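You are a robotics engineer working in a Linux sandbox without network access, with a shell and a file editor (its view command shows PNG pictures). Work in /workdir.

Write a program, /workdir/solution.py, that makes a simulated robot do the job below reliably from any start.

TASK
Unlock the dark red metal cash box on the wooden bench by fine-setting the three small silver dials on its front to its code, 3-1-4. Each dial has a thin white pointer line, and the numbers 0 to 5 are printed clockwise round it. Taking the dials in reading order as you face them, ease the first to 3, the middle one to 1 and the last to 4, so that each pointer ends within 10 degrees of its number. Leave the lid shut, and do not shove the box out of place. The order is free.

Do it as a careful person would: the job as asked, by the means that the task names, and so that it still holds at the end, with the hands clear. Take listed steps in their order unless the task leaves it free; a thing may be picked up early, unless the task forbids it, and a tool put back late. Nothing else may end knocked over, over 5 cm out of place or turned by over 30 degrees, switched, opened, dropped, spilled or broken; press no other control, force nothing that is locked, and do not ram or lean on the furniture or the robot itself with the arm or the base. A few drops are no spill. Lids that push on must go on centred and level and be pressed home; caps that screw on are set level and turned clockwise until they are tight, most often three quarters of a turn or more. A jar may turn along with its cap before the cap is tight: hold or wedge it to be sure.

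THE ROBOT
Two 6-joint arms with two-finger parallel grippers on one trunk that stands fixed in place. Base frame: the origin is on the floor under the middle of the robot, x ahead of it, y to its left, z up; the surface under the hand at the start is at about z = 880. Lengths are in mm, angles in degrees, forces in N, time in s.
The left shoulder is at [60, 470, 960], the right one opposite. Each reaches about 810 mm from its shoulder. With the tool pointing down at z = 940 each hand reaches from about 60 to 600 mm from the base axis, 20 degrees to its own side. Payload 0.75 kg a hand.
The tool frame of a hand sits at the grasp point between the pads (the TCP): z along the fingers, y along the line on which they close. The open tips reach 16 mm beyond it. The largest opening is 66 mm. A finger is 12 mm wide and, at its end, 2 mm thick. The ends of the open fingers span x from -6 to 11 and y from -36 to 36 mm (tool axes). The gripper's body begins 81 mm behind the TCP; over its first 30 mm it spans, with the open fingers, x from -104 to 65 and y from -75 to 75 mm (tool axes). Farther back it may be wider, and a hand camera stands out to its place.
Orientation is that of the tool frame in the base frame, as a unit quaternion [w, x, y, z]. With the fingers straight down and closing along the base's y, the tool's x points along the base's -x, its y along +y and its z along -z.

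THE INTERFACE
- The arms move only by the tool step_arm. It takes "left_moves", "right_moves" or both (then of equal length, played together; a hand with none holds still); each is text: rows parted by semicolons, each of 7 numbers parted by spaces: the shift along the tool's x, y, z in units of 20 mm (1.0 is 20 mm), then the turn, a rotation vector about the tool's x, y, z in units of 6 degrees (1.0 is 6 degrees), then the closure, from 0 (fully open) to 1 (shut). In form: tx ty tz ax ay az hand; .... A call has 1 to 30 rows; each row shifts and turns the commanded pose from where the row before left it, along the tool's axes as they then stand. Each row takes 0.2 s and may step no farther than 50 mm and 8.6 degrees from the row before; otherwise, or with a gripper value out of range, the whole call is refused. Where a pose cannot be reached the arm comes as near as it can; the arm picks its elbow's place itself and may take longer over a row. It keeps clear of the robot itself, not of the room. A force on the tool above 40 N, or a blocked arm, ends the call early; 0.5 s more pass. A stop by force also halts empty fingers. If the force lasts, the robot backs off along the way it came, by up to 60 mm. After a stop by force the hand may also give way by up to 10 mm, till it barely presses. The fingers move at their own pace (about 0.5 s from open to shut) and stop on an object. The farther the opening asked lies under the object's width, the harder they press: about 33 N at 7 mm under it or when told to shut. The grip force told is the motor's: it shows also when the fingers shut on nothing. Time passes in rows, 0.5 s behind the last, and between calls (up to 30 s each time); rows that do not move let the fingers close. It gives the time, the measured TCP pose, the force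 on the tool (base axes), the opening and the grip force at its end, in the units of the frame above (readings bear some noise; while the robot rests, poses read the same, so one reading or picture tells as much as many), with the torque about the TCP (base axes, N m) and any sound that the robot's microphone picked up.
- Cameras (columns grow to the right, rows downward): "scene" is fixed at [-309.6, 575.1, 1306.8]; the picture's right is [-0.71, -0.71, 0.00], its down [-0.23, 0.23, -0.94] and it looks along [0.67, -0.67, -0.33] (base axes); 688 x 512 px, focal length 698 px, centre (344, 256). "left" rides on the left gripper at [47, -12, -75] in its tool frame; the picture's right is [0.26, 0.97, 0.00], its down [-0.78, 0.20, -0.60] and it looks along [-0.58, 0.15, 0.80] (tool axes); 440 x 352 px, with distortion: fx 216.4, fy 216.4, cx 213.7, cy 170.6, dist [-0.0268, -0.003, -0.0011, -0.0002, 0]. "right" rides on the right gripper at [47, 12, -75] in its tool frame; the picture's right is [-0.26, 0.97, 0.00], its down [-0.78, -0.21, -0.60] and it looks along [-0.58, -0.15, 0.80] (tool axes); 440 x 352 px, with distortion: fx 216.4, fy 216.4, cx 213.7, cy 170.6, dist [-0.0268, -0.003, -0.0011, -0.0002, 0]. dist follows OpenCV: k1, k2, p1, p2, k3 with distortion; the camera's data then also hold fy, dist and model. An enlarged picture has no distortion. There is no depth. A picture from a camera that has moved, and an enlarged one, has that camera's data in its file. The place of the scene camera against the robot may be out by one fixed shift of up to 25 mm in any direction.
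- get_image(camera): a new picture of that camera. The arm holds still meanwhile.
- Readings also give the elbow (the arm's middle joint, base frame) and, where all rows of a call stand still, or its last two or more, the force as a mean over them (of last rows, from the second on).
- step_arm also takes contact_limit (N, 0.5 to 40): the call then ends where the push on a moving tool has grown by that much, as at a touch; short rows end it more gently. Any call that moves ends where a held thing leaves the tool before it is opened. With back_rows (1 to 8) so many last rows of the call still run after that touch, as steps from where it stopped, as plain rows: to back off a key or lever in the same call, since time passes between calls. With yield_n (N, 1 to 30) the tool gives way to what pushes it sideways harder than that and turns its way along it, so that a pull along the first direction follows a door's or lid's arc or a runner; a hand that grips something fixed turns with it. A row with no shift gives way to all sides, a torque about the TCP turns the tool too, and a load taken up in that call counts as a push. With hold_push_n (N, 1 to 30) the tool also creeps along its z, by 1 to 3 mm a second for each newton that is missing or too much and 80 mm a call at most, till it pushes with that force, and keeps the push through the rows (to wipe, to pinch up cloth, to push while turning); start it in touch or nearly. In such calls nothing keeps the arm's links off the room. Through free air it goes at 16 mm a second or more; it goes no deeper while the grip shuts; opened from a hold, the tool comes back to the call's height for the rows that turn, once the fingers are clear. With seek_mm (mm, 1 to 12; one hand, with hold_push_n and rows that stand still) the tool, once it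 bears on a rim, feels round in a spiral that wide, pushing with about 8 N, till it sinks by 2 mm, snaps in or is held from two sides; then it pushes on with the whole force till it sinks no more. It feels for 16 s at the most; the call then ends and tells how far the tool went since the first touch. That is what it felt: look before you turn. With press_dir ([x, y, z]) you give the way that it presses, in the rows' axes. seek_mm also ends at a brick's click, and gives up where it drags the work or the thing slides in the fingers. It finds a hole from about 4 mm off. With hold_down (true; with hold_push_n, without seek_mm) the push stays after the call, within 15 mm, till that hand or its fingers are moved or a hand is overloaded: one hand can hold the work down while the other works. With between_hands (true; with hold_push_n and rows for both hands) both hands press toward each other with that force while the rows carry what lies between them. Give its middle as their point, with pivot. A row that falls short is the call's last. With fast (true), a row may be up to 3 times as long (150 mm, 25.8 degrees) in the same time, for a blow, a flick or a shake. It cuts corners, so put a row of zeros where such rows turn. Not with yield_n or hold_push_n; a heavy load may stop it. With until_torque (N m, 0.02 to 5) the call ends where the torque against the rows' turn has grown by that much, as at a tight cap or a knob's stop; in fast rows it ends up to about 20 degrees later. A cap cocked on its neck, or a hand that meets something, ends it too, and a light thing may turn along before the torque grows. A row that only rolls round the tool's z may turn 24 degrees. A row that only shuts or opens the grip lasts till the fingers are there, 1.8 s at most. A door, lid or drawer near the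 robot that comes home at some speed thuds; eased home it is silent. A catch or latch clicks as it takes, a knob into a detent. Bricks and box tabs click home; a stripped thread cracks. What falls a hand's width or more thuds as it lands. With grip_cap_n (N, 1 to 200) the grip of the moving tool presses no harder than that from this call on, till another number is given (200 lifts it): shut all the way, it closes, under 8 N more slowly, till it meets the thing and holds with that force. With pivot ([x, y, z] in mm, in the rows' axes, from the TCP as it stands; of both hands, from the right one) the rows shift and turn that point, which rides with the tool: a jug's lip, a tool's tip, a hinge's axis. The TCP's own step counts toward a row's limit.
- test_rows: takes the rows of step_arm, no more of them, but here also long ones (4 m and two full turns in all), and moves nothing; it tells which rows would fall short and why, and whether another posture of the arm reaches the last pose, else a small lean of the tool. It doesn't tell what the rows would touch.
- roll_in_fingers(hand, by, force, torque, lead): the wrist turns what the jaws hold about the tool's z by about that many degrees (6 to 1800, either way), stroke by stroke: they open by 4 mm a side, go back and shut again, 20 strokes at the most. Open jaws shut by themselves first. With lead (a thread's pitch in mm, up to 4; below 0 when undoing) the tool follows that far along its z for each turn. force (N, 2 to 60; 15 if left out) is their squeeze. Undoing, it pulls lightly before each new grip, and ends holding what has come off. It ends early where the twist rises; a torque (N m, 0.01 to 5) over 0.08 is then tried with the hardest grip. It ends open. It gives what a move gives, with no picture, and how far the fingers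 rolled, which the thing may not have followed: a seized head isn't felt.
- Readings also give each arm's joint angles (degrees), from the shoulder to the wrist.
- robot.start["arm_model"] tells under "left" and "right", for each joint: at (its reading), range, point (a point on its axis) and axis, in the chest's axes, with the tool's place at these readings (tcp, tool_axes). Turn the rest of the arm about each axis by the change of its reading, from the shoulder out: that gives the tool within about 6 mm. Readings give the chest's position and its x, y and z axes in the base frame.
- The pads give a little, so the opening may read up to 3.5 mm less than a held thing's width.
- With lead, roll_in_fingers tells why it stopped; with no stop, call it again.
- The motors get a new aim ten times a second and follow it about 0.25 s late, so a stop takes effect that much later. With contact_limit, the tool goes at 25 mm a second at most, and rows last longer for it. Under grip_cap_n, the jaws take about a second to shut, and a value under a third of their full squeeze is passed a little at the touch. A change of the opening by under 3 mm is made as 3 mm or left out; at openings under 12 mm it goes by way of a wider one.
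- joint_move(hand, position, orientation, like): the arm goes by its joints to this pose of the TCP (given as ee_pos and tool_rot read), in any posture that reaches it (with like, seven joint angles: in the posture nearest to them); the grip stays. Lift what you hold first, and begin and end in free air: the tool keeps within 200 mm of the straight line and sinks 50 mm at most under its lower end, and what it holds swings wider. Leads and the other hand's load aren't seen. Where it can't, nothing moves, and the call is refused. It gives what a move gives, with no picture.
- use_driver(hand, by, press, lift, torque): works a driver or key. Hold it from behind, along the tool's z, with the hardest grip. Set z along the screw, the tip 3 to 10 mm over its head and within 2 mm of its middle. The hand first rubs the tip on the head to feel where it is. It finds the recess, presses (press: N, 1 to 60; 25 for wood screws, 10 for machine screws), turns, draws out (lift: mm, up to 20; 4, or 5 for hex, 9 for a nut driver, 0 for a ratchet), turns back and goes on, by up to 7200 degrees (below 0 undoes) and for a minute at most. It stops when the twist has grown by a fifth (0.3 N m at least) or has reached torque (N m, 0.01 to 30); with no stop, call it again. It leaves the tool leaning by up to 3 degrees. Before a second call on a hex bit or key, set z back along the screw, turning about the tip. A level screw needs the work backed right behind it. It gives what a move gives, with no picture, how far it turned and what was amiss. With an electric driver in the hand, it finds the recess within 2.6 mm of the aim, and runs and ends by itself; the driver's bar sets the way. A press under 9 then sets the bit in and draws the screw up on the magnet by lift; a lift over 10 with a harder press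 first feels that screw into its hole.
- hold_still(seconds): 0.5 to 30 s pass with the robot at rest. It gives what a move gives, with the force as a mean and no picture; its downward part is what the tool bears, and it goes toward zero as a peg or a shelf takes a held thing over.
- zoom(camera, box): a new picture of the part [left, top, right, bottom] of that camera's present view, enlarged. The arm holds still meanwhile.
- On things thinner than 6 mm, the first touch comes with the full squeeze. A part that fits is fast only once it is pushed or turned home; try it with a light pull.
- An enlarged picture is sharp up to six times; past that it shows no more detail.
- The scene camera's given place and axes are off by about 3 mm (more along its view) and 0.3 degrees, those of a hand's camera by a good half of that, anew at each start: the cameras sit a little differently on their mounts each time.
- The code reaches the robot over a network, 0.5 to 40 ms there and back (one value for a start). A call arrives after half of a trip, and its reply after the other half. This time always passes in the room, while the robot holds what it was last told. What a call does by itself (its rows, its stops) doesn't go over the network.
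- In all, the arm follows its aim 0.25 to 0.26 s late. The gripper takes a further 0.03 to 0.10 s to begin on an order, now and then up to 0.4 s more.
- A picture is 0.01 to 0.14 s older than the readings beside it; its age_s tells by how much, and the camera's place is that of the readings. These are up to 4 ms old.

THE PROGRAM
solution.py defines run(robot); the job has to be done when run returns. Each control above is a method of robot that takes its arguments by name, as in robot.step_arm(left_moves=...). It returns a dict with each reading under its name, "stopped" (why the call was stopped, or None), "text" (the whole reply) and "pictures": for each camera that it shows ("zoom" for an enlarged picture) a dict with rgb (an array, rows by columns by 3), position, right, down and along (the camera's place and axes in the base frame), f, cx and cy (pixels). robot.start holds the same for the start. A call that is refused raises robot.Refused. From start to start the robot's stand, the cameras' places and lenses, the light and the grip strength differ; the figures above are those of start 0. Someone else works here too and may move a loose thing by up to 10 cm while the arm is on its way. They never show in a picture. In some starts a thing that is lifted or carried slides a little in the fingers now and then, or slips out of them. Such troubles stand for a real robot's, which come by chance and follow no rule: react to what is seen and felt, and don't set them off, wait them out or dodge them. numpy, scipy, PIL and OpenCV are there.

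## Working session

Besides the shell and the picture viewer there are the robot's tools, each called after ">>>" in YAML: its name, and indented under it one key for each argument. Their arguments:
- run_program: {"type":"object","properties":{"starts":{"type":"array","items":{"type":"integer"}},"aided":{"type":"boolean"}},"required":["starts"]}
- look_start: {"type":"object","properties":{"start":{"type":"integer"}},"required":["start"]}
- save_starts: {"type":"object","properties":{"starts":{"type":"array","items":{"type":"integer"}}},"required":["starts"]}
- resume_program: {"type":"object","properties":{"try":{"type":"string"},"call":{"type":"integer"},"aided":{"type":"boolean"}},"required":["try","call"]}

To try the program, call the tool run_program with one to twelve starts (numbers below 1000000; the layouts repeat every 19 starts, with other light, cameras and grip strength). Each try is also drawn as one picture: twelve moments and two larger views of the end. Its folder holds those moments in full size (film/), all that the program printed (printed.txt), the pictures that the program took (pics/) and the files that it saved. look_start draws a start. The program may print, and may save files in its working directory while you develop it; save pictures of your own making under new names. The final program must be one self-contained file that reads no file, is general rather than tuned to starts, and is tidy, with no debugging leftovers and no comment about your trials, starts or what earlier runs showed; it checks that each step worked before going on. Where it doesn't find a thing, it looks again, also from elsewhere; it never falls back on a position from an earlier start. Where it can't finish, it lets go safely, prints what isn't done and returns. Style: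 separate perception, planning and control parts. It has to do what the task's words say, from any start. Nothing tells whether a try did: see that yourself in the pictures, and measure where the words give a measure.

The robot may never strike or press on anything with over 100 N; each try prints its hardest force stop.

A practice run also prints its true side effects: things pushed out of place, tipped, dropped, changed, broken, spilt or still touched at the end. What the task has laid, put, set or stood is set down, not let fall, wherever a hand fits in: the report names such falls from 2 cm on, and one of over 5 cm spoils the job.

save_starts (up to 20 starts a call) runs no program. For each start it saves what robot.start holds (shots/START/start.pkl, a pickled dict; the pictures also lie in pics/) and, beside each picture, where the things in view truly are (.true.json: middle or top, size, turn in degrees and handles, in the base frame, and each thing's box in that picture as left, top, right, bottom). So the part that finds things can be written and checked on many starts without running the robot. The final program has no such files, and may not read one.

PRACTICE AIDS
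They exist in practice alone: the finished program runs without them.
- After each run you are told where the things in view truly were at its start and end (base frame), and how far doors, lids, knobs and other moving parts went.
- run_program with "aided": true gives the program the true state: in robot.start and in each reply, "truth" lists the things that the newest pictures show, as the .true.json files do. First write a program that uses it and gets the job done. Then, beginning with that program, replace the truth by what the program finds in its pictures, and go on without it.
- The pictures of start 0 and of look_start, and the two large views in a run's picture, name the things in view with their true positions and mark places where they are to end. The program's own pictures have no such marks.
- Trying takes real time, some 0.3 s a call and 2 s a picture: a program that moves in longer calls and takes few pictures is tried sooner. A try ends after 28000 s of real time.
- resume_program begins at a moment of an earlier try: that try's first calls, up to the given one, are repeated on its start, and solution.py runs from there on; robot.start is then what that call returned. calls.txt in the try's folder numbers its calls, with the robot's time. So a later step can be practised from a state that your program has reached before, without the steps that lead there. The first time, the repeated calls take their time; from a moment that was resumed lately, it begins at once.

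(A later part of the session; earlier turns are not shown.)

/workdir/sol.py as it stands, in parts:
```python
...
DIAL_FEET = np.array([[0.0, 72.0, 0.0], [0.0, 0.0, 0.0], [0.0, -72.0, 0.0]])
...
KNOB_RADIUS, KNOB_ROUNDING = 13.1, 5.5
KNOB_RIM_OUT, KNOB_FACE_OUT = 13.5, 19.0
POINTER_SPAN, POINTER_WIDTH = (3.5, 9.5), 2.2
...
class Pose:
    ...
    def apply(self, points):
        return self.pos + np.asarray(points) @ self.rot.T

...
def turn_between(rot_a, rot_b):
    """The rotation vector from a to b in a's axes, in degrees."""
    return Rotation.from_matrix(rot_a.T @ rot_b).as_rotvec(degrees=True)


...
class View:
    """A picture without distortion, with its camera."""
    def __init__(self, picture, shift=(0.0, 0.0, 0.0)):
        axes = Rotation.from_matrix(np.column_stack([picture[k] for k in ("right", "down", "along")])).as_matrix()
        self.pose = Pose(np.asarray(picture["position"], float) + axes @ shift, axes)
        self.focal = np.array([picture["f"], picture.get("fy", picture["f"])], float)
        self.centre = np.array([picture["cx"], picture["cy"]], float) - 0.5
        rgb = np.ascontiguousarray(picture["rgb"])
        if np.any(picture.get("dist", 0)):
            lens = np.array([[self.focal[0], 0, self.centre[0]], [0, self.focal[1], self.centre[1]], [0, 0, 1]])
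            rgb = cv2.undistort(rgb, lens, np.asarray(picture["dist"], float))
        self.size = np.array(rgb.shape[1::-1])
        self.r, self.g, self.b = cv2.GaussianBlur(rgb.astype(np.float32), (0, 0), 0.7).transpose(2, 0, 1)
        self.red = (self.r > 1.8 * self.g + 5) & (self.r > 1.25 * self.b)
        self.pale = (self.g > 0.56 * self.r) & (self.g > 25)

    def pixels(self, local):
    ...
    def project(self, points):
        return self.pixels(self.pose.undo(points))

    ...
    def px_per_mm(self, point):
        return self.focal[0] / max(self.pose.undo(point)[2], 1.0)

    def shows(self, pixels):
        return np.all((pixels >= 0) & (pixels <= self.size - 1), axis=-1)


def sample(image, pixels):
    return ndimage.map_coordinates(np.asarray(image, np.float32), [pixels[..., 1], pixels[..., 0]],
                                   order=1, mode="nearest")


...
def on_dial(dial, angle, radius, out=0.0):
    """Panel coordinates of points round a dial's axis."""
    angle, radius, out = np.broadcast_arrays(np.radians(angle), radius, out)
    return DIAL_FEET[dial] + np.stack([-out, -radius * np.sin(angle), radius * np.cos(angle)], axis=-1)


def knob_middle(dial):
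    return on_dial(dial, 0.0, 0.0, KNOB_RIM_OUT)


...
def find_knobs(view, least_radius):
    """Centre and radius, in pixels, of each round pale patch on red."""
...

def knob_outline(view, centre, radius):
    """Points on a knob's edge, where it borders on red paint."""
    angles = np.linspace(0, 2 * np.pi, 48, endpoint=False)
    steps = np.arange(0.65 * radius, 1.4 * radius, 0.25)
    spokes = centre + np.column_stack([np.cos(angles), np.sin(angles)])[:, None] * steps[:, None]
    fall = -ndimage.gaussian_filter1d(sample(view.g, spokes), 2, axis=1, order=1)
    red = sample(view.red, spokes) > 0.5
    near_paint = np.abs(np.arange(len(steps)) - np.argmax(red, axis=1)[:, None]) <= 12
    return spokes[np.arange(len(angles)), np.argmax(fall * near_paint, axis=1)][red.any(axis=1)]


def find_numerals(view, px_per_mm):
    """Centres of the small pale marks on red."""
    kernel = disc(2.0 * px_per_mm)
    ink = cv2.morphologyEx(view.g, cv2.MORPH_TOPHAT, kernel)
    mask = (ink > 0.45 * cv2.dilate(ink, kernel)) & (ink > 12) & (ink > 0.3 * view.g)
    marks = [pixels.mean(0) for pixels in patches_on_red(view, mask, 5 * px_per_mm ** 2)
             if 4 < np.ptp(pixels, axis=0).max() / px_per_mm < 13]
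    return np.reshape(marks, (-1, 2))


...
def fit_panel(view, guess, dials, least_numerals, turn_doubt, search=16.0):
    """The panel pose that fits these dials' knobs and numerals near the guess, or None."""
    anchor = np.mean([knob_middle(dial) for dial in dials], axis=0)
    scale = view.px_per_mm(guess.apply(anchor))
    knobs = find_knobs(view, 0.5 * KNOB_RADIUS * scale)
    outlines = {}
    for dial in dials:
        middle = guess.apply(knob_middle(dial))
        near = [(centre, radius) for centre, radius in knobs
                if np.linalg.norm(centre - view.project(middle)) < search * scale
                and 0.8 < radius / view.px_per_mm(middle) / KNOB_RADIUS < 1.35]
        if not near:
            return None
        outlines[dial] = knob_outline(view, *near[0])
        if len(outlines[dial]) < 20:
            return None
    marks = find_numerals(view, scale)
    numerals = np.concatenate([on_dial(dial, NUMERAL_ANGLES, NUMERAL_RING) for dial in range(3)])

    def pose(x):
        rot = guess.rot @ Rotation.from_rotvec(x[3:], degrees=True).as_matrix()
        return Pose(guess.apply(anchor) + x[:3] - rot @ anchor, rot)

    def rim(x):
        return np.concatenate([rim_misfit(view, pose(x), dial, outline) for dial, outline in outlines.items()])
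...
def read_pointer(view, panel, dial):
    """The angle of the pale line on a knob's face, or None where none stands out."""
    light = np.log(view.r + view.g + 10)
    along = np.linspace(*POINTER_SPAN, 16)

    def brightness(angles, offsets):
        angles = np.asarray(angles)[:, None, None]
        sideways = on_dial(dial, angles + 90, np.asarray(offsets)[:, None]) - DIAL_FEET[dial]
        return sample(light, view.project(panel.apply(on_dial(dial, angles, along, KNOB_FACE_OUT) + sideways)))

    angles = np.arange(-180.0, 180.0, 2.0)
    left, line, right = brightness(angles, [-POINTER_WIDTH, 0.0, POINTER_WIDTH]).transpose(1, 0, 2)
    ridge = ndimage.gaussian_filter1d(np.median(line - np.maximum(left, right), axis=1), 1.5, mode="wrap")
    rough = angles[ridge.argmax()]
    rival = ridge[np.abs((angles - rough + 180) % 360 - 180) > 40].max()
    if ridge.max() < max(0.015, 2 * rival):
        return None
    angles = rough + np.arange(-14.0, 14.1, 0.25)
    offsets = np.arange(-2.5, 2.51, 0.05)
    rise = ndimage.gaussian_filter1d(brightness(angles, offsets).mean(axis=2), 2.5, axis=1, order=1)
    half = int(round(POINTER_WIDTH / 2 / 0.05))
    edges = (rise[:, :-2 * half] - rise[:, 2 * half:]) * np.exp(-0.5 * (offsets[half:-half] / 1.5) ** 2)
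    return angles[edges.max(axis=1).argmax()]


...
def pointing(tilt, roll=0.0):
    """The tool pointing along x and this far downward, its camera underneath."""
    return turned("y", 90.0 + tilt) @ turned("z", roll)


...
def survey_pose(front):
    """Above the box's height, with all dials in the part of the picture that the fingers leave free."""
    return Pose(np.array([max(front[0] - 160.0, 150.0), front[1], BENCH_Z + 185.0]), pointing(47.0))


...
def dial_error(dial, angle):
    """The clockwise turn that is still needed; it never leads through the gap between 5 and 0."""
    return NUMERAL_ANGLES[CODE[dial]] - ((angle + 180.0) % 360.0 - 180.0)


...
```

```bash
cd /workdir; head -70 runs/007_start0/log.txt | cut -c1-230; ls runs/007_start0/pics/*.png | xargs -n1 basename | tr '\n' ' '
```

```text
1 get_image scene box [410.0, 50.0, 922.0] -90.0 tilt 0 dials [100.0, 150.0, 150.0]
2 1.0 r 2 [  0.3  -0.5 -40.6] [0. 0. 0.] 0.0 -> [344.7, -75.4, 1078.0] F [-14.8, -22.6, -13.3] w 66.0 0.1 j [54.3, 29.6, 0.0, 43.8, -0.2, 106.9, 54.0]  
3 3.8 r 11 [  95.  -254.5  -16.5] [-0.2  0.1  0.1] 0.0 -> [254.4, -325.8, 1093.2] F [9.0, 8.7, 6.7] w 66.0 0.0 j [36.5, -21.6, 0.0, 105.4, 0.1, 96.5, 36.3]  
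4 4.7 l 2 [  0.4   0.2 -40.3] [0. 0. 0.] 0.0 -> [426.2, 281.6, 1074.6] F [-11.3, 6.7, -9.0] w 66.0 0.1 j [27.2, 11.0, 0.0, 73.1, 0.0, 96.6, 27.1]  
5 7.8 l 13 [ 244.5 -190.8  -77.8] [  0.3 -43.5  -0.2] 0.0 -> [164.1, 92.6, 1066.6] F [2.7, 12.9, -6.0] w 66.0 0.0 j [95.0, 4.2, 0.0, 94.1, -43.2, 87.2, 99.2]  
6 zoom left box [410.0, 50.0, 922.0] -90.0 tilt 0 dials [100.0, 150.0, 150.0]
   CAL left True [-1.83  1.28  2.59]
7 get_image left box [410.0, 50.0, 922.0] -90.0 tilt 0 dials [100.0, 150.0, 150.0]
8 zoom left box [410.0, 50.0, 922.0] -90.0 tilt 0 dials [100.0, 150.0, 150.0]
9 10.6 l 10 [ 26.2  13.6 135.2] [  3.5 -18.5   4.1] 0.0 -> [252.9, 98.8, 967.8] F [-1.0, -3.1, 5.8] w 66.0 0.1 j [87.2, 11.4, 0.0, 115.5, -70.5, 68.1, 120.6]  
10 zoom left box [410.0, 50.0, 922.0] -90.0 tilt 0 dials [100.0, 150.0, 150.0]
   LOOK 0 err 49.75 knob in tool [15.2  8.9 65.4] moved [-7.5  5.8 -6.3] rot [ 2.8 -0.2 -4.9]
11 get_image left box [410.0, 50.0, 922.0] -90.0 tilt 0 dials [100.0, 150.0, 150.0]
12 13.0 l 2 [0. 0. 0.] [0. 0. 0.] 0.3636 -> [253.8, 99.5, 965.6] F [-0.4, 1.7, 3.8] w 42.0 0.2 j [87.1, 11.6, 0.0, 115.9, -71.0, 67.8, 121.1]  
13 14.3 l 4 [11.7  8.6 33.6] [ -1.2  -0.2 -12.3] 0.3636 -> [278.4, 105.3, 939.8] F [-0.7, -3.7, 6.0] w 42.0 0.2 j [83.2, 14.8, 0.0, 117.5, -74.7, 64.4, 137.4]  
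14 zoom left box [410.0, 50.0, 922.0] -90.0 tilt 0 dials [100.0, 150.0, 150.0]
   LOOK 0 err 49.5 knob in tool [ 3.4  1.7 30.2] moved [-0.6  1.  -1.2] rot [ 2.8  0.  -5. ]
15 16.2 l 6 [ 1.8  1.7 20.2] [-0.1  0.3  0.2] 0.3636 -> [296.2, 107.5, 927.3] F [-2.8, 3.9, 4.5] w 42.0 0.0 j [80.3, 16.6, 0.0, 117.6, -76.9, 61.9, 138.2]  
16 16.9 l 1 [-0.3 -2.1 -1.3] [ 0.2  0.  -0.2] 0.3636 -> [296.5, 107.0, 926.4] F [-2.6, 13.3, 2.7] w 42.0 0.0 j [80.3, 16.8, 0.0, 117.6, -76.9, 61.9, 138.2]  
17 17.6 l 1 [-1.  -1.7 -2. ] [ 0.2  0.1 -0.4] 0.3636 -> [295.9, 105.9, 926.5] F [-0.8, 13.6, 2.2] w 42.0 0.1 j [80.4, 16.8, 0.0, 117.4, -76.8, 61.9, 138.0]  
18 18.4 l 1 [-1.4 -0.6 -1.5] [ 0.2 -0.  -0.3] 0.3636 -> [295.8, 105.6, 926.7] F [0.1, 10.2, -1.2] w 42.0 0.1 j [80.4, 16.8, 0.0, 117.2, -76.6, 61.9, 138.0]  
19 19.1 l 1 [-1.3 -0.3 -1.3] [ 0.2  0.  -0.2] 0.3636 -> [295.4, 104.7, 926.6] F [1.7, -6.9, -0.9] w 42.0 0.1 j [80.4, 16.8, 0.0, 117.2, -76.7, 61.7, 138.3]  
20 19.8 l 1 [-1.7  0.5 -1.1] [-0.  -0.2  0.1] 0.3636 -> [295.3, 104.6, 926.6] F [2.2, -9.4, -4.0] w 42.0 0.0 j [80.4, 16.8, 0.0, 117.2, -76.7, 61.7, 138.3]  
21 20.6 l 1 [-1.8  0.6 -1. ] [-0.  -0.2  0.1] 0.3636 -> [295.2, 104.4, 927.3] F [4.7, -9.9, -4.0] w 42.0 0.1 j [80.5, 16.8, 0.0, 117.3, -76.9, 61.8, 138.2]  
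22 21.3 l 1 [-1.3  1.  -0.6] [-0.  -0.  -0.2] 0.3636 -> [294.7, 104.6, 927.5] F [4.3, -11.2, -6.0] w 42.0 0.0 j [80.6, 16.8, 0.0, 117.3, -76.9, 61.9, 138.2]  
23 22.0 l 1 [-1.3  0.8 -0. ] [-0.1 -0.  -0.3] 0.3636 -> [294.4, 106.3, 927.8] F [2.8, -12.0, -7.1] w 42.0 0.1 j [80.6, 16.5, 0.0, 117.5, -76.6, 61.9, 138.1]  
24 22.7 l 1 [-0.9 -0.9  0.5] [ 0.1 -0.2 -0.1] 0.3636 -> [294.6, 105.8, 928.4] F [1.5, -10.4, -4.5] w 42.0 0.0 j [80.6, 16.5, 0.0, 117.5, -76.8, 61.9, 138.2]  
25 zoom left box [410.0, 50.0, 922.0] -90.0 tilt 0 dials [100.0, 150.0, 150.0]
   LOOK 0 err 49.75 knob in tool [ 1.2  0.7 10.7] moved [ 0.1  0.9 -0.3] rot [ 2.8  0.1 -4.9]
26 25.2 l 2 [0. 0. 0.] [0. 0. 0.] 1.0 -> [294.9, 106.3, 928.7] F [0.6, -10.8, -0.2] w 25.4 10.2 j [80.5, 16.4, 0.0, 117.5, -76.8, 62.0, 137.9]  
27 27.3 l 8 [0. 0. 0.] [ 0.   0.  28.1] 1.0 -> [294.9, 105.9, 929.4] F [0.8, -4.4, -0.7] w 25.4 10.1 j [80.5, 16.4, 0.0, 117.5, -76.9, 61.9, 110.2]  
28 28.5 l 2 [0. 0. 0.] [0. 0. 0.] 0.3636 -> [294.8, 106.0, 929.4] F [2.1, -11.1, -5.3] w 42.5 0.1 j [80.5, 16.3, 0.0, 117.5, -76.9, 61.9, 110.0]  
29 zoom left box [410.0, 50.0, 922.0] -90.0 tilt 0 dials [125.5, 150.0, 150.0]
30 zoom left box [410.0, 50.0, 922.0] -90.0 tilt 0 dials [125.5, 150.0, 150.0]
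   LOOK 0 err None knob in tool [ 2.2 -0.5 11. ] moved [0. 0. 0.] rot [ 2.8  0.1 -4.9]
31 30.4 l 6 [  0.    0.  -54.4] [0. 0. 0.] 0.3636 -> [248.9, 108.1, 954.2] F [2.0, -8.2, -6.9] w 42.5 0.0 j [88.0, 12.3, 0.0, 117.9, -71.1, 68.6, 107.5]  
32 31.5 l 2 [0. 0. 0.] [0. 0. 0.] 0.0 -> [248.6, 108.3, 954.3] F [2.5, -7.6, -6.4] w 66.0 0.1 j [88.0, 12.2, 0.0, 117.9, -71.0, 68.7, 107.4]  
33 33.0 l 5 [-101.8   32.5  -56.1] [0. 0. 0.] 0.0 -> [248.2, 111.6, 1072.3] F [2.0, 0.0, -7.5] w 66.0 0.0 j [88.0, 0.8, 0.0, 107.3, -64.5, 77.3, 85.9]  
34 34.7 l 6 [ 45.1 -90.  -72.8] [  0.5  19.4 -19.8] 0.0 -> [152.0, 35.3, 1078.2] F [2.7, 16.9, -6.9] w 66.0 0.0 j [96.0, 14.4, 0.0, 78.0, -43.4, 91.0, 96.8]  
35 get_image left box [410.0, 50.0, 922.0] -90.0 tilt 0 dials [125.5, 150.0, 150.0]
36 zoom left box [410.0, 50.0, 922.0] -90.0 tilt 0 dials [125.5, 150.0, 150.0]
37 37.9 l 12 [ 24.3  73.5 152.3] [  2.6 -18.4   5.1] 0.0 -> [257.6, 99.6, 966.1] F [-1.7, -5.5, 2.7] w 66.0 0.0 j [86.3, 11.3, 0.0, 115.6, -70.3, 66.9, 120.2]  
38 zoom left box [410.0, 50.0, 922.0] -90.0 tilt 0 dials [125.5, 150.0, 150.0]
   LOOK 0 err 24.25 knob in tool [14.8  8.3 60.8] moved [-13.2   6.7  -8.2] rot [ 2.7 -0.2 -4.9]
39 get_image left box [410.0, 50.0, 922.0] -90.0 tilt 0 dials [125.5, 150.0, 150.0]
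40 40.2 l 2 [0. 0. 0.] [0. 0. 0.] 0.3636 -> [258.3, 100.8, 964.5] F [1.2, 1.7, 0.9] w 42.0 0.0 j [86.2, 11.3, 0.0, 116.1, -70.8, 66.8, 120.5]  
41 41.5 l 4 [12.4  7.6 29.4] [ -1.1  -0.8 -11.9] 0.3636 -> [276.2, 106.2, 943.0] F [-2.2, 1.5, 3.8] w 42.0 0.1 j [83.5, 14.3, 0.0, 117.5, -74.0, 64.9, 136.2]  
42 42.2 l 1 [2.2 0.5 3.8] [0.1 0.  0. ] 0.3636 -> [279.1, 106.7, 938.1] F [-2.9, 2.8, 3.5] w 42.0 0.0 j [83.0, 15.0, 0.0, 117.5, -74.4, 64.4, 136.8]  
43 zoom left box [410.0, 50.0, 922.0] -90.0 tilt 0 dials [125.5, 150.0, 150.0]
   LOOK 0 err 24.25 knob in tool [ 2.8 -0.  28.7] moved [-1.2  0.5 -1.6] rot [ 3.   0.1 -4.9]
44 43.9 l 5 [ 1.2 -0.  18.7] [0.1 0.2 0.2] 0.3636 -> [295.4, 105.5, 927.5] F [-2.6, 3.0, 3.9] w 42.0 0.2 j [80.4, 16.6, 0.0, 117.5, -77.1, 61.8, 138.5]  
45 zoom left box [410.0, 50.0, 922.0] -90.0 tilt 0 dials [125.5, 150.0, 150.0]
   LOOK 0 err 24.5 knob in tool [0.9 1.1 9.6] moved [ 0.3  1.  -0.3] rot [ 2.9  0.1 -4.8]
46 44.8 l 1 [-0.6  1.  -0.4] [-0.4  0.1  0.4] 0.3636 -> [295.0, 106.5, 926.6] F [-1.3, 6.1, 2.0] w 42.0 0.0 j [80.4, 16.6, 0.0, 117.5, -76.7, 61.8, 137.6]  
47 zoom left box [410.0, 50.0, 922.0] -90.0 tilt 0 dials [125.5, 150.0, 150.0]
   LOOK 0 err 25.0 knob in tool [ 0.1 -0.3  9.6] moved [ 0.  -0.2 -0.1] rot [ 2.9  0.2 -4.9]
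48 47.1 l 2 [0. 0. 0.] [0. 0. 0.] 1.0 -> [295.8, 106.2, 926.9] F [-1.8, 1.5, 2.2] w 25.2 10.2 j [80.3, 16.6, 0.0, 117.5, -76.8, 61.7, 137.3]  
49 49.1 l 7 [0. 0. 0.] [ 0.   0.  27.4] 1.0 -> [295.9, 106.1, 926.9] F [-0.8, 6.7, 2.6] w 25.4 10.0 j [80.3, 16.7, 0.0, 117.4, -76.8, 61.7, 110.3]  
50 50.2 l 2 [0. 0. 0.] [0. 0. 0.] 0.3636 -> [296.0, 106.0, 926.8] F [-0.8, 7.5, 2.1] w 42.5 0.1 j [80.3, 16.7, 0.0, 117.4, -76.7, 61.7, 110.2]  ['heard: click']
51 zoom left box [410.0, 50.0, 922.0] -90.0 tilt 0 dials [150.1, 150.0, 150.0]
52 zoom left box [410.0, 50.0, 922.0] -90.0 tilt 0 dials [150.1, 150.0, 150.0]
   LOOK 0 err None knob in tool [ 0.7 -0.1  8.8] moved [0. 0. 0.] rot [ 2.9  0.2 -4.9]
53 52.1 l 6 [  0.    0.  -55.8] [0. 0. 0.] 0.3636 -> [247.9, 107.9, 943.4] F [2.2, -10.9, -6.5] w 42.5 0.0 j [88.0, 13.8, 0.0, 117.7, -70.6, 68.4, 108.0]  
54 53.2 l 2 [0. 0. 0.] [0. 0. 0.] 0.0 -> [247.6, 108.2, 943.6] F [2.6, -8.3, -6.9] w 66.0 0.1 j [88.0, 13.7, 0.0, 117.7, -70.5, 68.4, 107.9]  
55 54.9 l 6 [-109.6   36.7  -62.5] [0. 0. 0.] 0.0 -> [247.3, 109.7, 1071.6] F [3.2, 0.7, -8.3] w 66.0 0.0 j [88.1, 1.5, 0.0, 106.3, -63.8, 78.0, 84.5]  
56 56.5 l 5 [ 43.2 -88.1 -73.3] [  1.3  18.8 -20.7] 0.0 -> [152.2, 34.5, 1078.7] F [2.7, 16.4, -7.2] w 66.0 0.0 j [96.0, 14.8, 0.0, 77.3, -43.2, 91.5, 96.1]  
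57 get_image left box [410.0, 50.0, 922.0] -90.0 tilt 0 dials [150.1, 150.0, 150.0]
58 zoom left box [410.0, 50.0, 922.0] -90.0 tilt 0 dials [150.1, 150.0, 150.0]
59 59.6 l 12 [ 24.8  74.3 152.6] [  2.9 -18.5   4.6] 0.0 -> [257.3, 100.8, 966.2] F [-1.0, -3.0, 4.6] w 66.0 0.0 j [86.3, 11.0, 0.0, 116.2, -70.7, 66.7, 121.3]  
60 zoom left box [410.0, 50.0, 922.0] -90.0 tilt 0 dials [150.1, 150.0, 150.0]
000_left.png 000_right.png 000_scene.png 001_scene.png 007_zoom.png 008_left.png 009_zoom.png 011_zoom.png 012_left.png 016_zoom.png 028_zoom.png 033_zoom.png 034_zoom.png 040_left.png 041_zoom.png 044_zoom.png 045_left.png 049_zoom.png 052_zoom.png 054_zoom.png 059_zoom.png 060_zoom.png 066_left.png 067_zoom.png 069_zoom.png 070_left.png 073_zoom.png 074_left.png 077_zoom.png 088_zoom.png 089_zoom.png 095_left.png 096_zoom.png 099_zoom.png 100_left.png 104_zoom.png 106_zoom.png 107_zoom.png 
```

```bash
cd /workdir; cat > mont.py <<'E'
import sys, numpy as np
from PIL import Image
d=sys.argv[1]; cols=int(sys.argv[2])
I=[Image.open(f'{d}/pics/{n}.png').convert('RGB').resize((440,352)) for n in sys.argv[3:]]
M=Image.new('RGB',(440*cols,352*((len(I)+cols-1)//cols)))
for i,m in enumerate(I): M.paste(m,(440*(i%cols),352*(i//cols)))
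M.save('pics/a.png')
E
python3 mont.py runs/007_start0 4 008_left 009_zoom 011_zoom 012_left 016_zoom 028_zoom 033_zoom 088_zoom
```

```text
(no output)
```

View /workdir/pics/a.png

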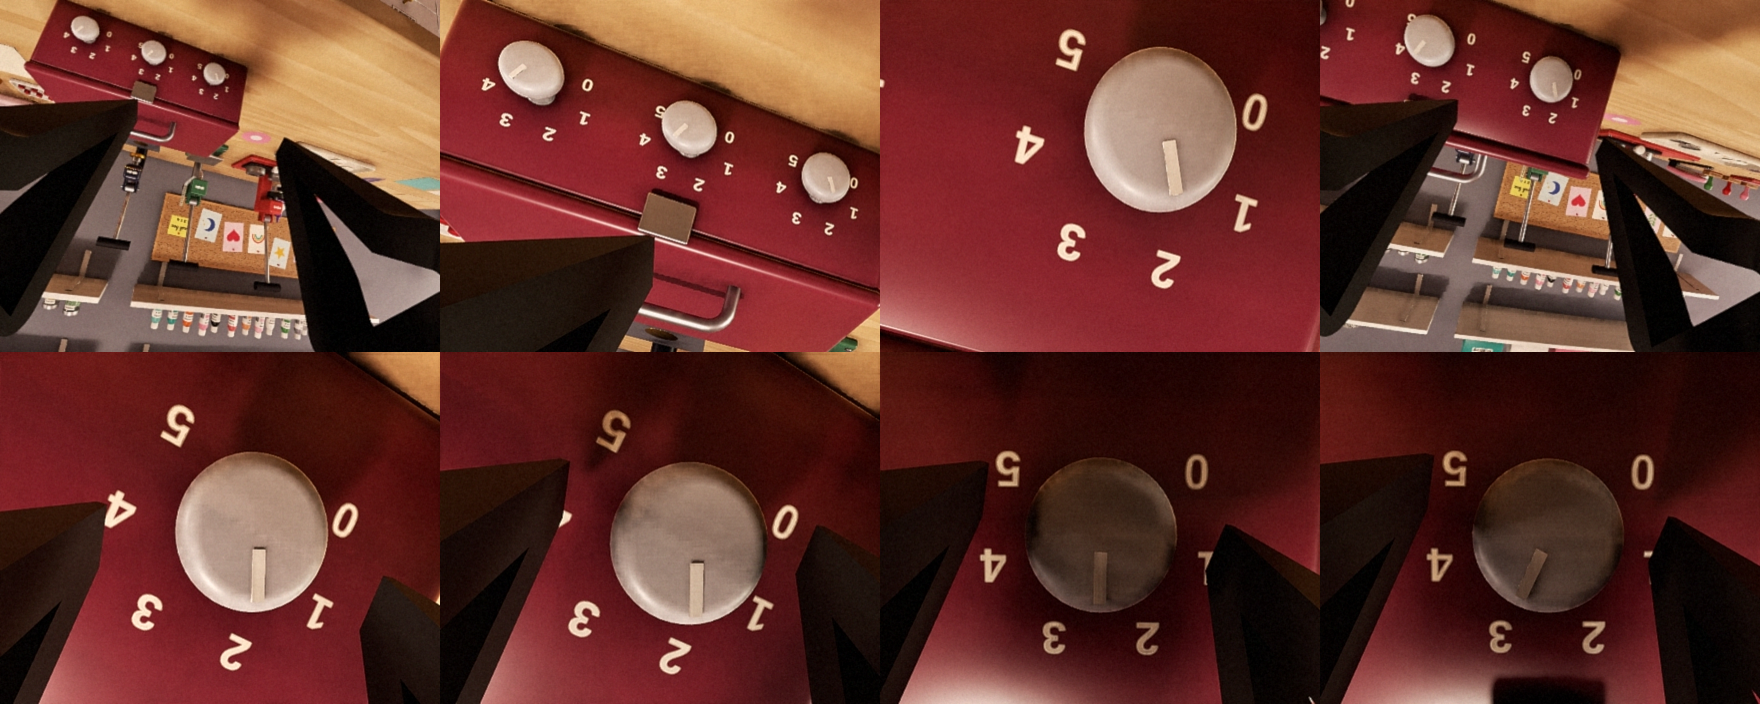

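```bash
cd /workdir; python3 - <<'E'
s=open('sol.py').read()
a=s.index('def knob_outline'); b=s.index('def find_numerals')
s=s[:a]+'''def knob_outline(view, panel, dial, search):
    """Points where a knob borders on red paint, within this distance of its expected place, or None."""
    middle = panel.apply(knob_middle(dial))
    scale, centre = view.px_per_mm(middle), view.project(middle)
    spokes = view.project(panel.apply(on_dial(dial, np.arange(0, 360, 7.5), KNOB_RADIUS, KNOB_RIM_OUT))) - centre
    outward = spokes / np.linalg.norm(spokes, axis=1, keepdims=True) * scale
    redness = cv2.GaussianBlur(view.redness, (0, 0), 0.25 * scale)

    steps = np.arange(-search, search + 0.1, 0.8) * scale
    shifts = np.stack(np.meshgrid(steps, steps), axis=-1).reshape(-1, 1, 2)
    rings = np.concatenate([centre + shifts + size * spokes for size in (0.88, 0.94, 1.0, 1.06, 1.13)])
    contrast = np.clip(sample(redness, rings + 0.9 * outward) - sample(redness, rings - 0.9 * outward), -0.1, 0.2)
    ring = rings[contrast.mean(axis=1).argmax()]

    lines = ring[:, None] + outward[:, None] * np.arange(-2.5, 2.51, 0.05)[:, None]
    profile = sample(redness, lines)
    rise = ndimage.gaussian_filter1d(profile, 3, axis=1, order=1)
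    edge = lines[np.arange(len(lines)), rise.argmax(axis=1)]
    plain = (profile[:, -15:].mean(axis=1) - profile[:, :15].mean(axis=1) > 0.1) & view.shows(edge)
    return edge[plain] if plain.mean() > 0.5 else None


'''+s[b:]
a=s.index('    knobs = find_knobs(view, 0.5 * KNOB_RADIUS * scale)'); b=s.index('    marks = find_numerals(view, scale)')
s=s[:a]+'''    outlines = {dial: knob_outline(view, guess, dial, search) for dial in dials}
    if any(outline is None for outline in outlines.values()):
        return None
'''+s[b:]
s=s.replace('''        self.red = (self.r > 1.8 * self.g + 5) & (self.r > 1.25 * self.b)
        self.pale = (self.g > 0.56 * self.r) & (self.g > 25)
''','''        self.redness = (self.r - self.g) / (self.r + self.g + 6)
        self.red = (self.redness > 0.3) & (self.r > 1.25 * self.b)
        self.pale = (self.redness < 0.28) & (self.g > 25)
''')
s=s.replace("along = np.linspace(*POINTER_SPAN, 16)","along = np.linspace(*POINTER_SPAN, 32)")
s=s.replace("pointing(47.0)","pointing(49.0)")
open('sol.py','w').write(s)
E
cat > t8.py <<'E'
import pickle, json, glob, time
from sol import *
from PIL import Image
d='runs/007_start0'
def load(f):
    j=json.load(open(f[:-4]+'.json')); j['rgb']=np.array(Image.open(f).convert('RGB')); return j
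F=sorted(glob.glob(d+'/pics/*.png'))[3:]
calls=[l.split()[0] for l in open(d+'/log.txt') if ' zoom ' in l or 'get_image' in l]
M=dict(zip(map(int,calls),F))
for _,n,dial,a,k,before,after,sh,e in pickle.load(open(d+'/log.pkl','rb')):
    t=time.time()
    v=View(load(M[n]),sh); g=Pose(*before); p=fit_panel(v,g,[dial],**k)
    if p is None: print(n,'nofit'); continue
    an=read_pointer(v,p,dial)
    print(n,dial,e,None if an is None else dial_error(dial,an),(p.apply(knob_middle(dial))-Pose(*after).apply(knob_middle(dial))).round(2),turn_between(np.eye(3),p.rot).round(1),len(find_numerals(v,v.px_per_mm(p.apply(knob_middle(dial))))),round(time.time()-t,2))
E
python3 t8.py; python3 t7.py | sed -n 2,7p
```

```text
10 0 49.75 49.5 [-0.52 -0.03  0.17] [ 2.8  0.  -4.8] 6 0.27
14 0 49.5 49.5 [-0.59 -0.04  0.08] [ 2.8  0.2 -4.9] 6 0.19
25 0 49.75 50.0 [-0.5  -0.    0.02] [ 2.8  0.1 -5. ] 5 0.19
30 0 None 24.75 [-0.96  0.04 -0.12] [ 3. -0. -5.] 5 0.18
38 0 24.25 24.25 [-0.47 -0.02  0.15] [ 2.7 -0.  -4.9] 6 0.19
43 0 24.25 24.5 [-0.54 -0.04  0.09] [ 3.   0.2 -4.9] 6 0.19
45 0 24.5 24.5 [-0.46 -0.03  0.04] [ 2.9  0.2 -4.9] 5 0.19
47 0 25.0 24.75 [-0.58 -0.03  0.01] [ 2.9  0.2 -5. ] 5 0.18
52 0 None 0.0 [-0.78  0.53 -0.02] [ 3.   0.1 -5.1] 5 0.18
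60 0 0.25 0.0 [-0.46 -0.02  0.15] [ 2.7 -0.  -5. ] 6 0.19
63 1 -99.75 -99.75 [-0.6   0.01  0.12] [ 2.6 -0.  -4.9] 6 0.19
67 1 -100.0 -100.0 [-0.47  0.03  0.03] [ 2.7 -0.3 -5. ] 6 0.18
77 1 None None [-0.17  1.28 -0.19] [ 2.9 -0.5 -4.9] 5 0.13
86 1 -100.0 -100.0 [-0.48 -0.    0.14] [ 2.7 -0.3 -4.9] 6 0.19
90 1 -99.75 -99.75 [-0.48  0.04  0.05] [ 2.8 -0.4 -4.9] 6 0.18
93 1 None -99.75 [-0.5   0.7  -0.12] [ 2.9 -0.5 -4.9] 5 0.18
0 None d0:-25.0/10 d1:24.75/110 S[  6. -16.   2.][-1.  0. -0.]False d2:25.0/10
3 S[-1.  9. -1.][-1. -0.  3.]False d0:-25.25/10 d1:25.0/100 S[  9. -24.   3.][-3.  0.  3.]False d2:24.75/10
7 S[  1. -17.  10.][-1.  0.  1.]False d0:-25.0/10 d1:24.75/110 S[2. 2. 6.][-2. -0.  8.]False d2:24.75/11
8 S[ 6. -1. 14.][ 0. -0. -1.]False d0:-24.75/10 d1:24.75/100 S[ 2. -1.  2.][-1. -0.  3.]False d2:24.5/10
15 S[ -3.  21. -11.][ 1.  0. -0.]False d0:-25.25/10 d1:24.75/100 None d2:24.5/10
16 S[11. -1. 20.][ 3. -0. -6.]False d0:-24.25/11 d1:25.0/100 S[ 16. -20.   7.][-2.  0.  0.]False d2:24.75/10
```

```bash
cd /workdir; python3 - <<'E'
s=open('sol.py').read()
s=s.replace('''    rise = ndimage.gaussian_filter1d(profile, 3, axis=1, order=1)
    edge = lines[np.arange(len(lines)), rise.argmax(axis=1)]
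    plain''','''    rise = ndimage.gaussian_filter1d(sample(view.r - 1.5 * view.g, lines), 3, axis=1, order=1)
    edge = lines[np.arange(len(lines)), rise.argmax(axis=1)]
    plain''')
open('sol.py','w').write(s)
E
python3 t8.py | tail -8; python3 t7.py | sed -n 2,7p
cat >> t8.py <<'E'
    if n in (30,52,77,93):
        a=(np.arange(330)-165)/11.
        Y,Z=np.meshgrid(-a,-a); P=p.apply(DIAL_FEET[dial]+np.stack([np.full_like(Y,-KNOB_FACE_OUT),Y,Z],-1))
        im=np.stack([sample(c,v.project(P)) for c in (v.r,v.g,v.b)],-1); print(im[100:230,100:230].mean((0,1)))
        globals().setdefault('O',[]).append(np.clip(im*3,0,255).astype(np.uint8))
Image.fromarray(np.hstack(O)).save('pics/a.png')
E
python3 t8.py | grep '^\['
```

```text
52 0 None 0.0 [-0.45  0.52 -0.02] [ 3.   0.  -5.2] 5 0.12
60 0 0.25 0.25 [-0.06  0.    0.01] [ 2.7 -0.2 -5. ] 6 0.13
63 1 -99.75 -99.75 [-0.02 -0.01  0.03] [ 2.6 -0.2 -5. ] 6 0.12
67 1 -100.0 -100.25 [-0.02 -0.    0.  ] [ 2.7 -0.4 -5. ] 6 0.12
77 1 None None [ 0.13  1.31 -0.19] [ 2.9 -0.5 -5.1] 5 0.09
86 1 -100.0 -99.75 [-0.06  0.    0.02] [ 2.7 -0.5 -4.9] 6 0.13
90 1 -99.75 -99.5 [-0.09 -0.01  0.01] [ 2.8 -0.5 -4.9] 6 0.15
93 1 None -99.5 [-0.2   0.7  -0.13] [ 2.9 -0.5 -5. ] 5 0.15
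0 None d0:-25.0/10 d1:24.75/110 S[  6. -16.   2.][-1.  0. -0.]True d2:24.75/10
3 S[-1.  9. -1.][-1. -0.  3.]True d0:-25.0/10 d1:25.0/100 S[  9. -24.   3.][-3.  0.  3.]True d2:24.5/10
7 S[  1. -17.  10.][-1.  0.  1.]True d0:-25.0/10 d1:24.5/110 S[2. 2. 6.][-2. -0.  8.]True d2:24.5/10
8 S[ 6. -1. 14.][ 0. -0. -1.]True d0:-25.0/10 d1:25.0/100 S[ 2. -1.  2.][-1. -0.  3.]True d2:24.5/10
15 S[ -3.  21. -11.][ 1.  0. -0.]True d0:-25.0/10 d1:24.5/100 None d2:24.5/10
16 S[11. -1. 20.][ 3. -0. -6.]True d0:-24.0/11 d1:25.0/100 S[ 16. -20.   7.][-2.  0.  0.]True d2:24.75/10
[69.38376  45.537685 32.43231 ]
[66.25351  43.698364 31.5052  ]
[64.45797 43.59307 32.77933]
[72.60357  50.161232 38.601147]
```

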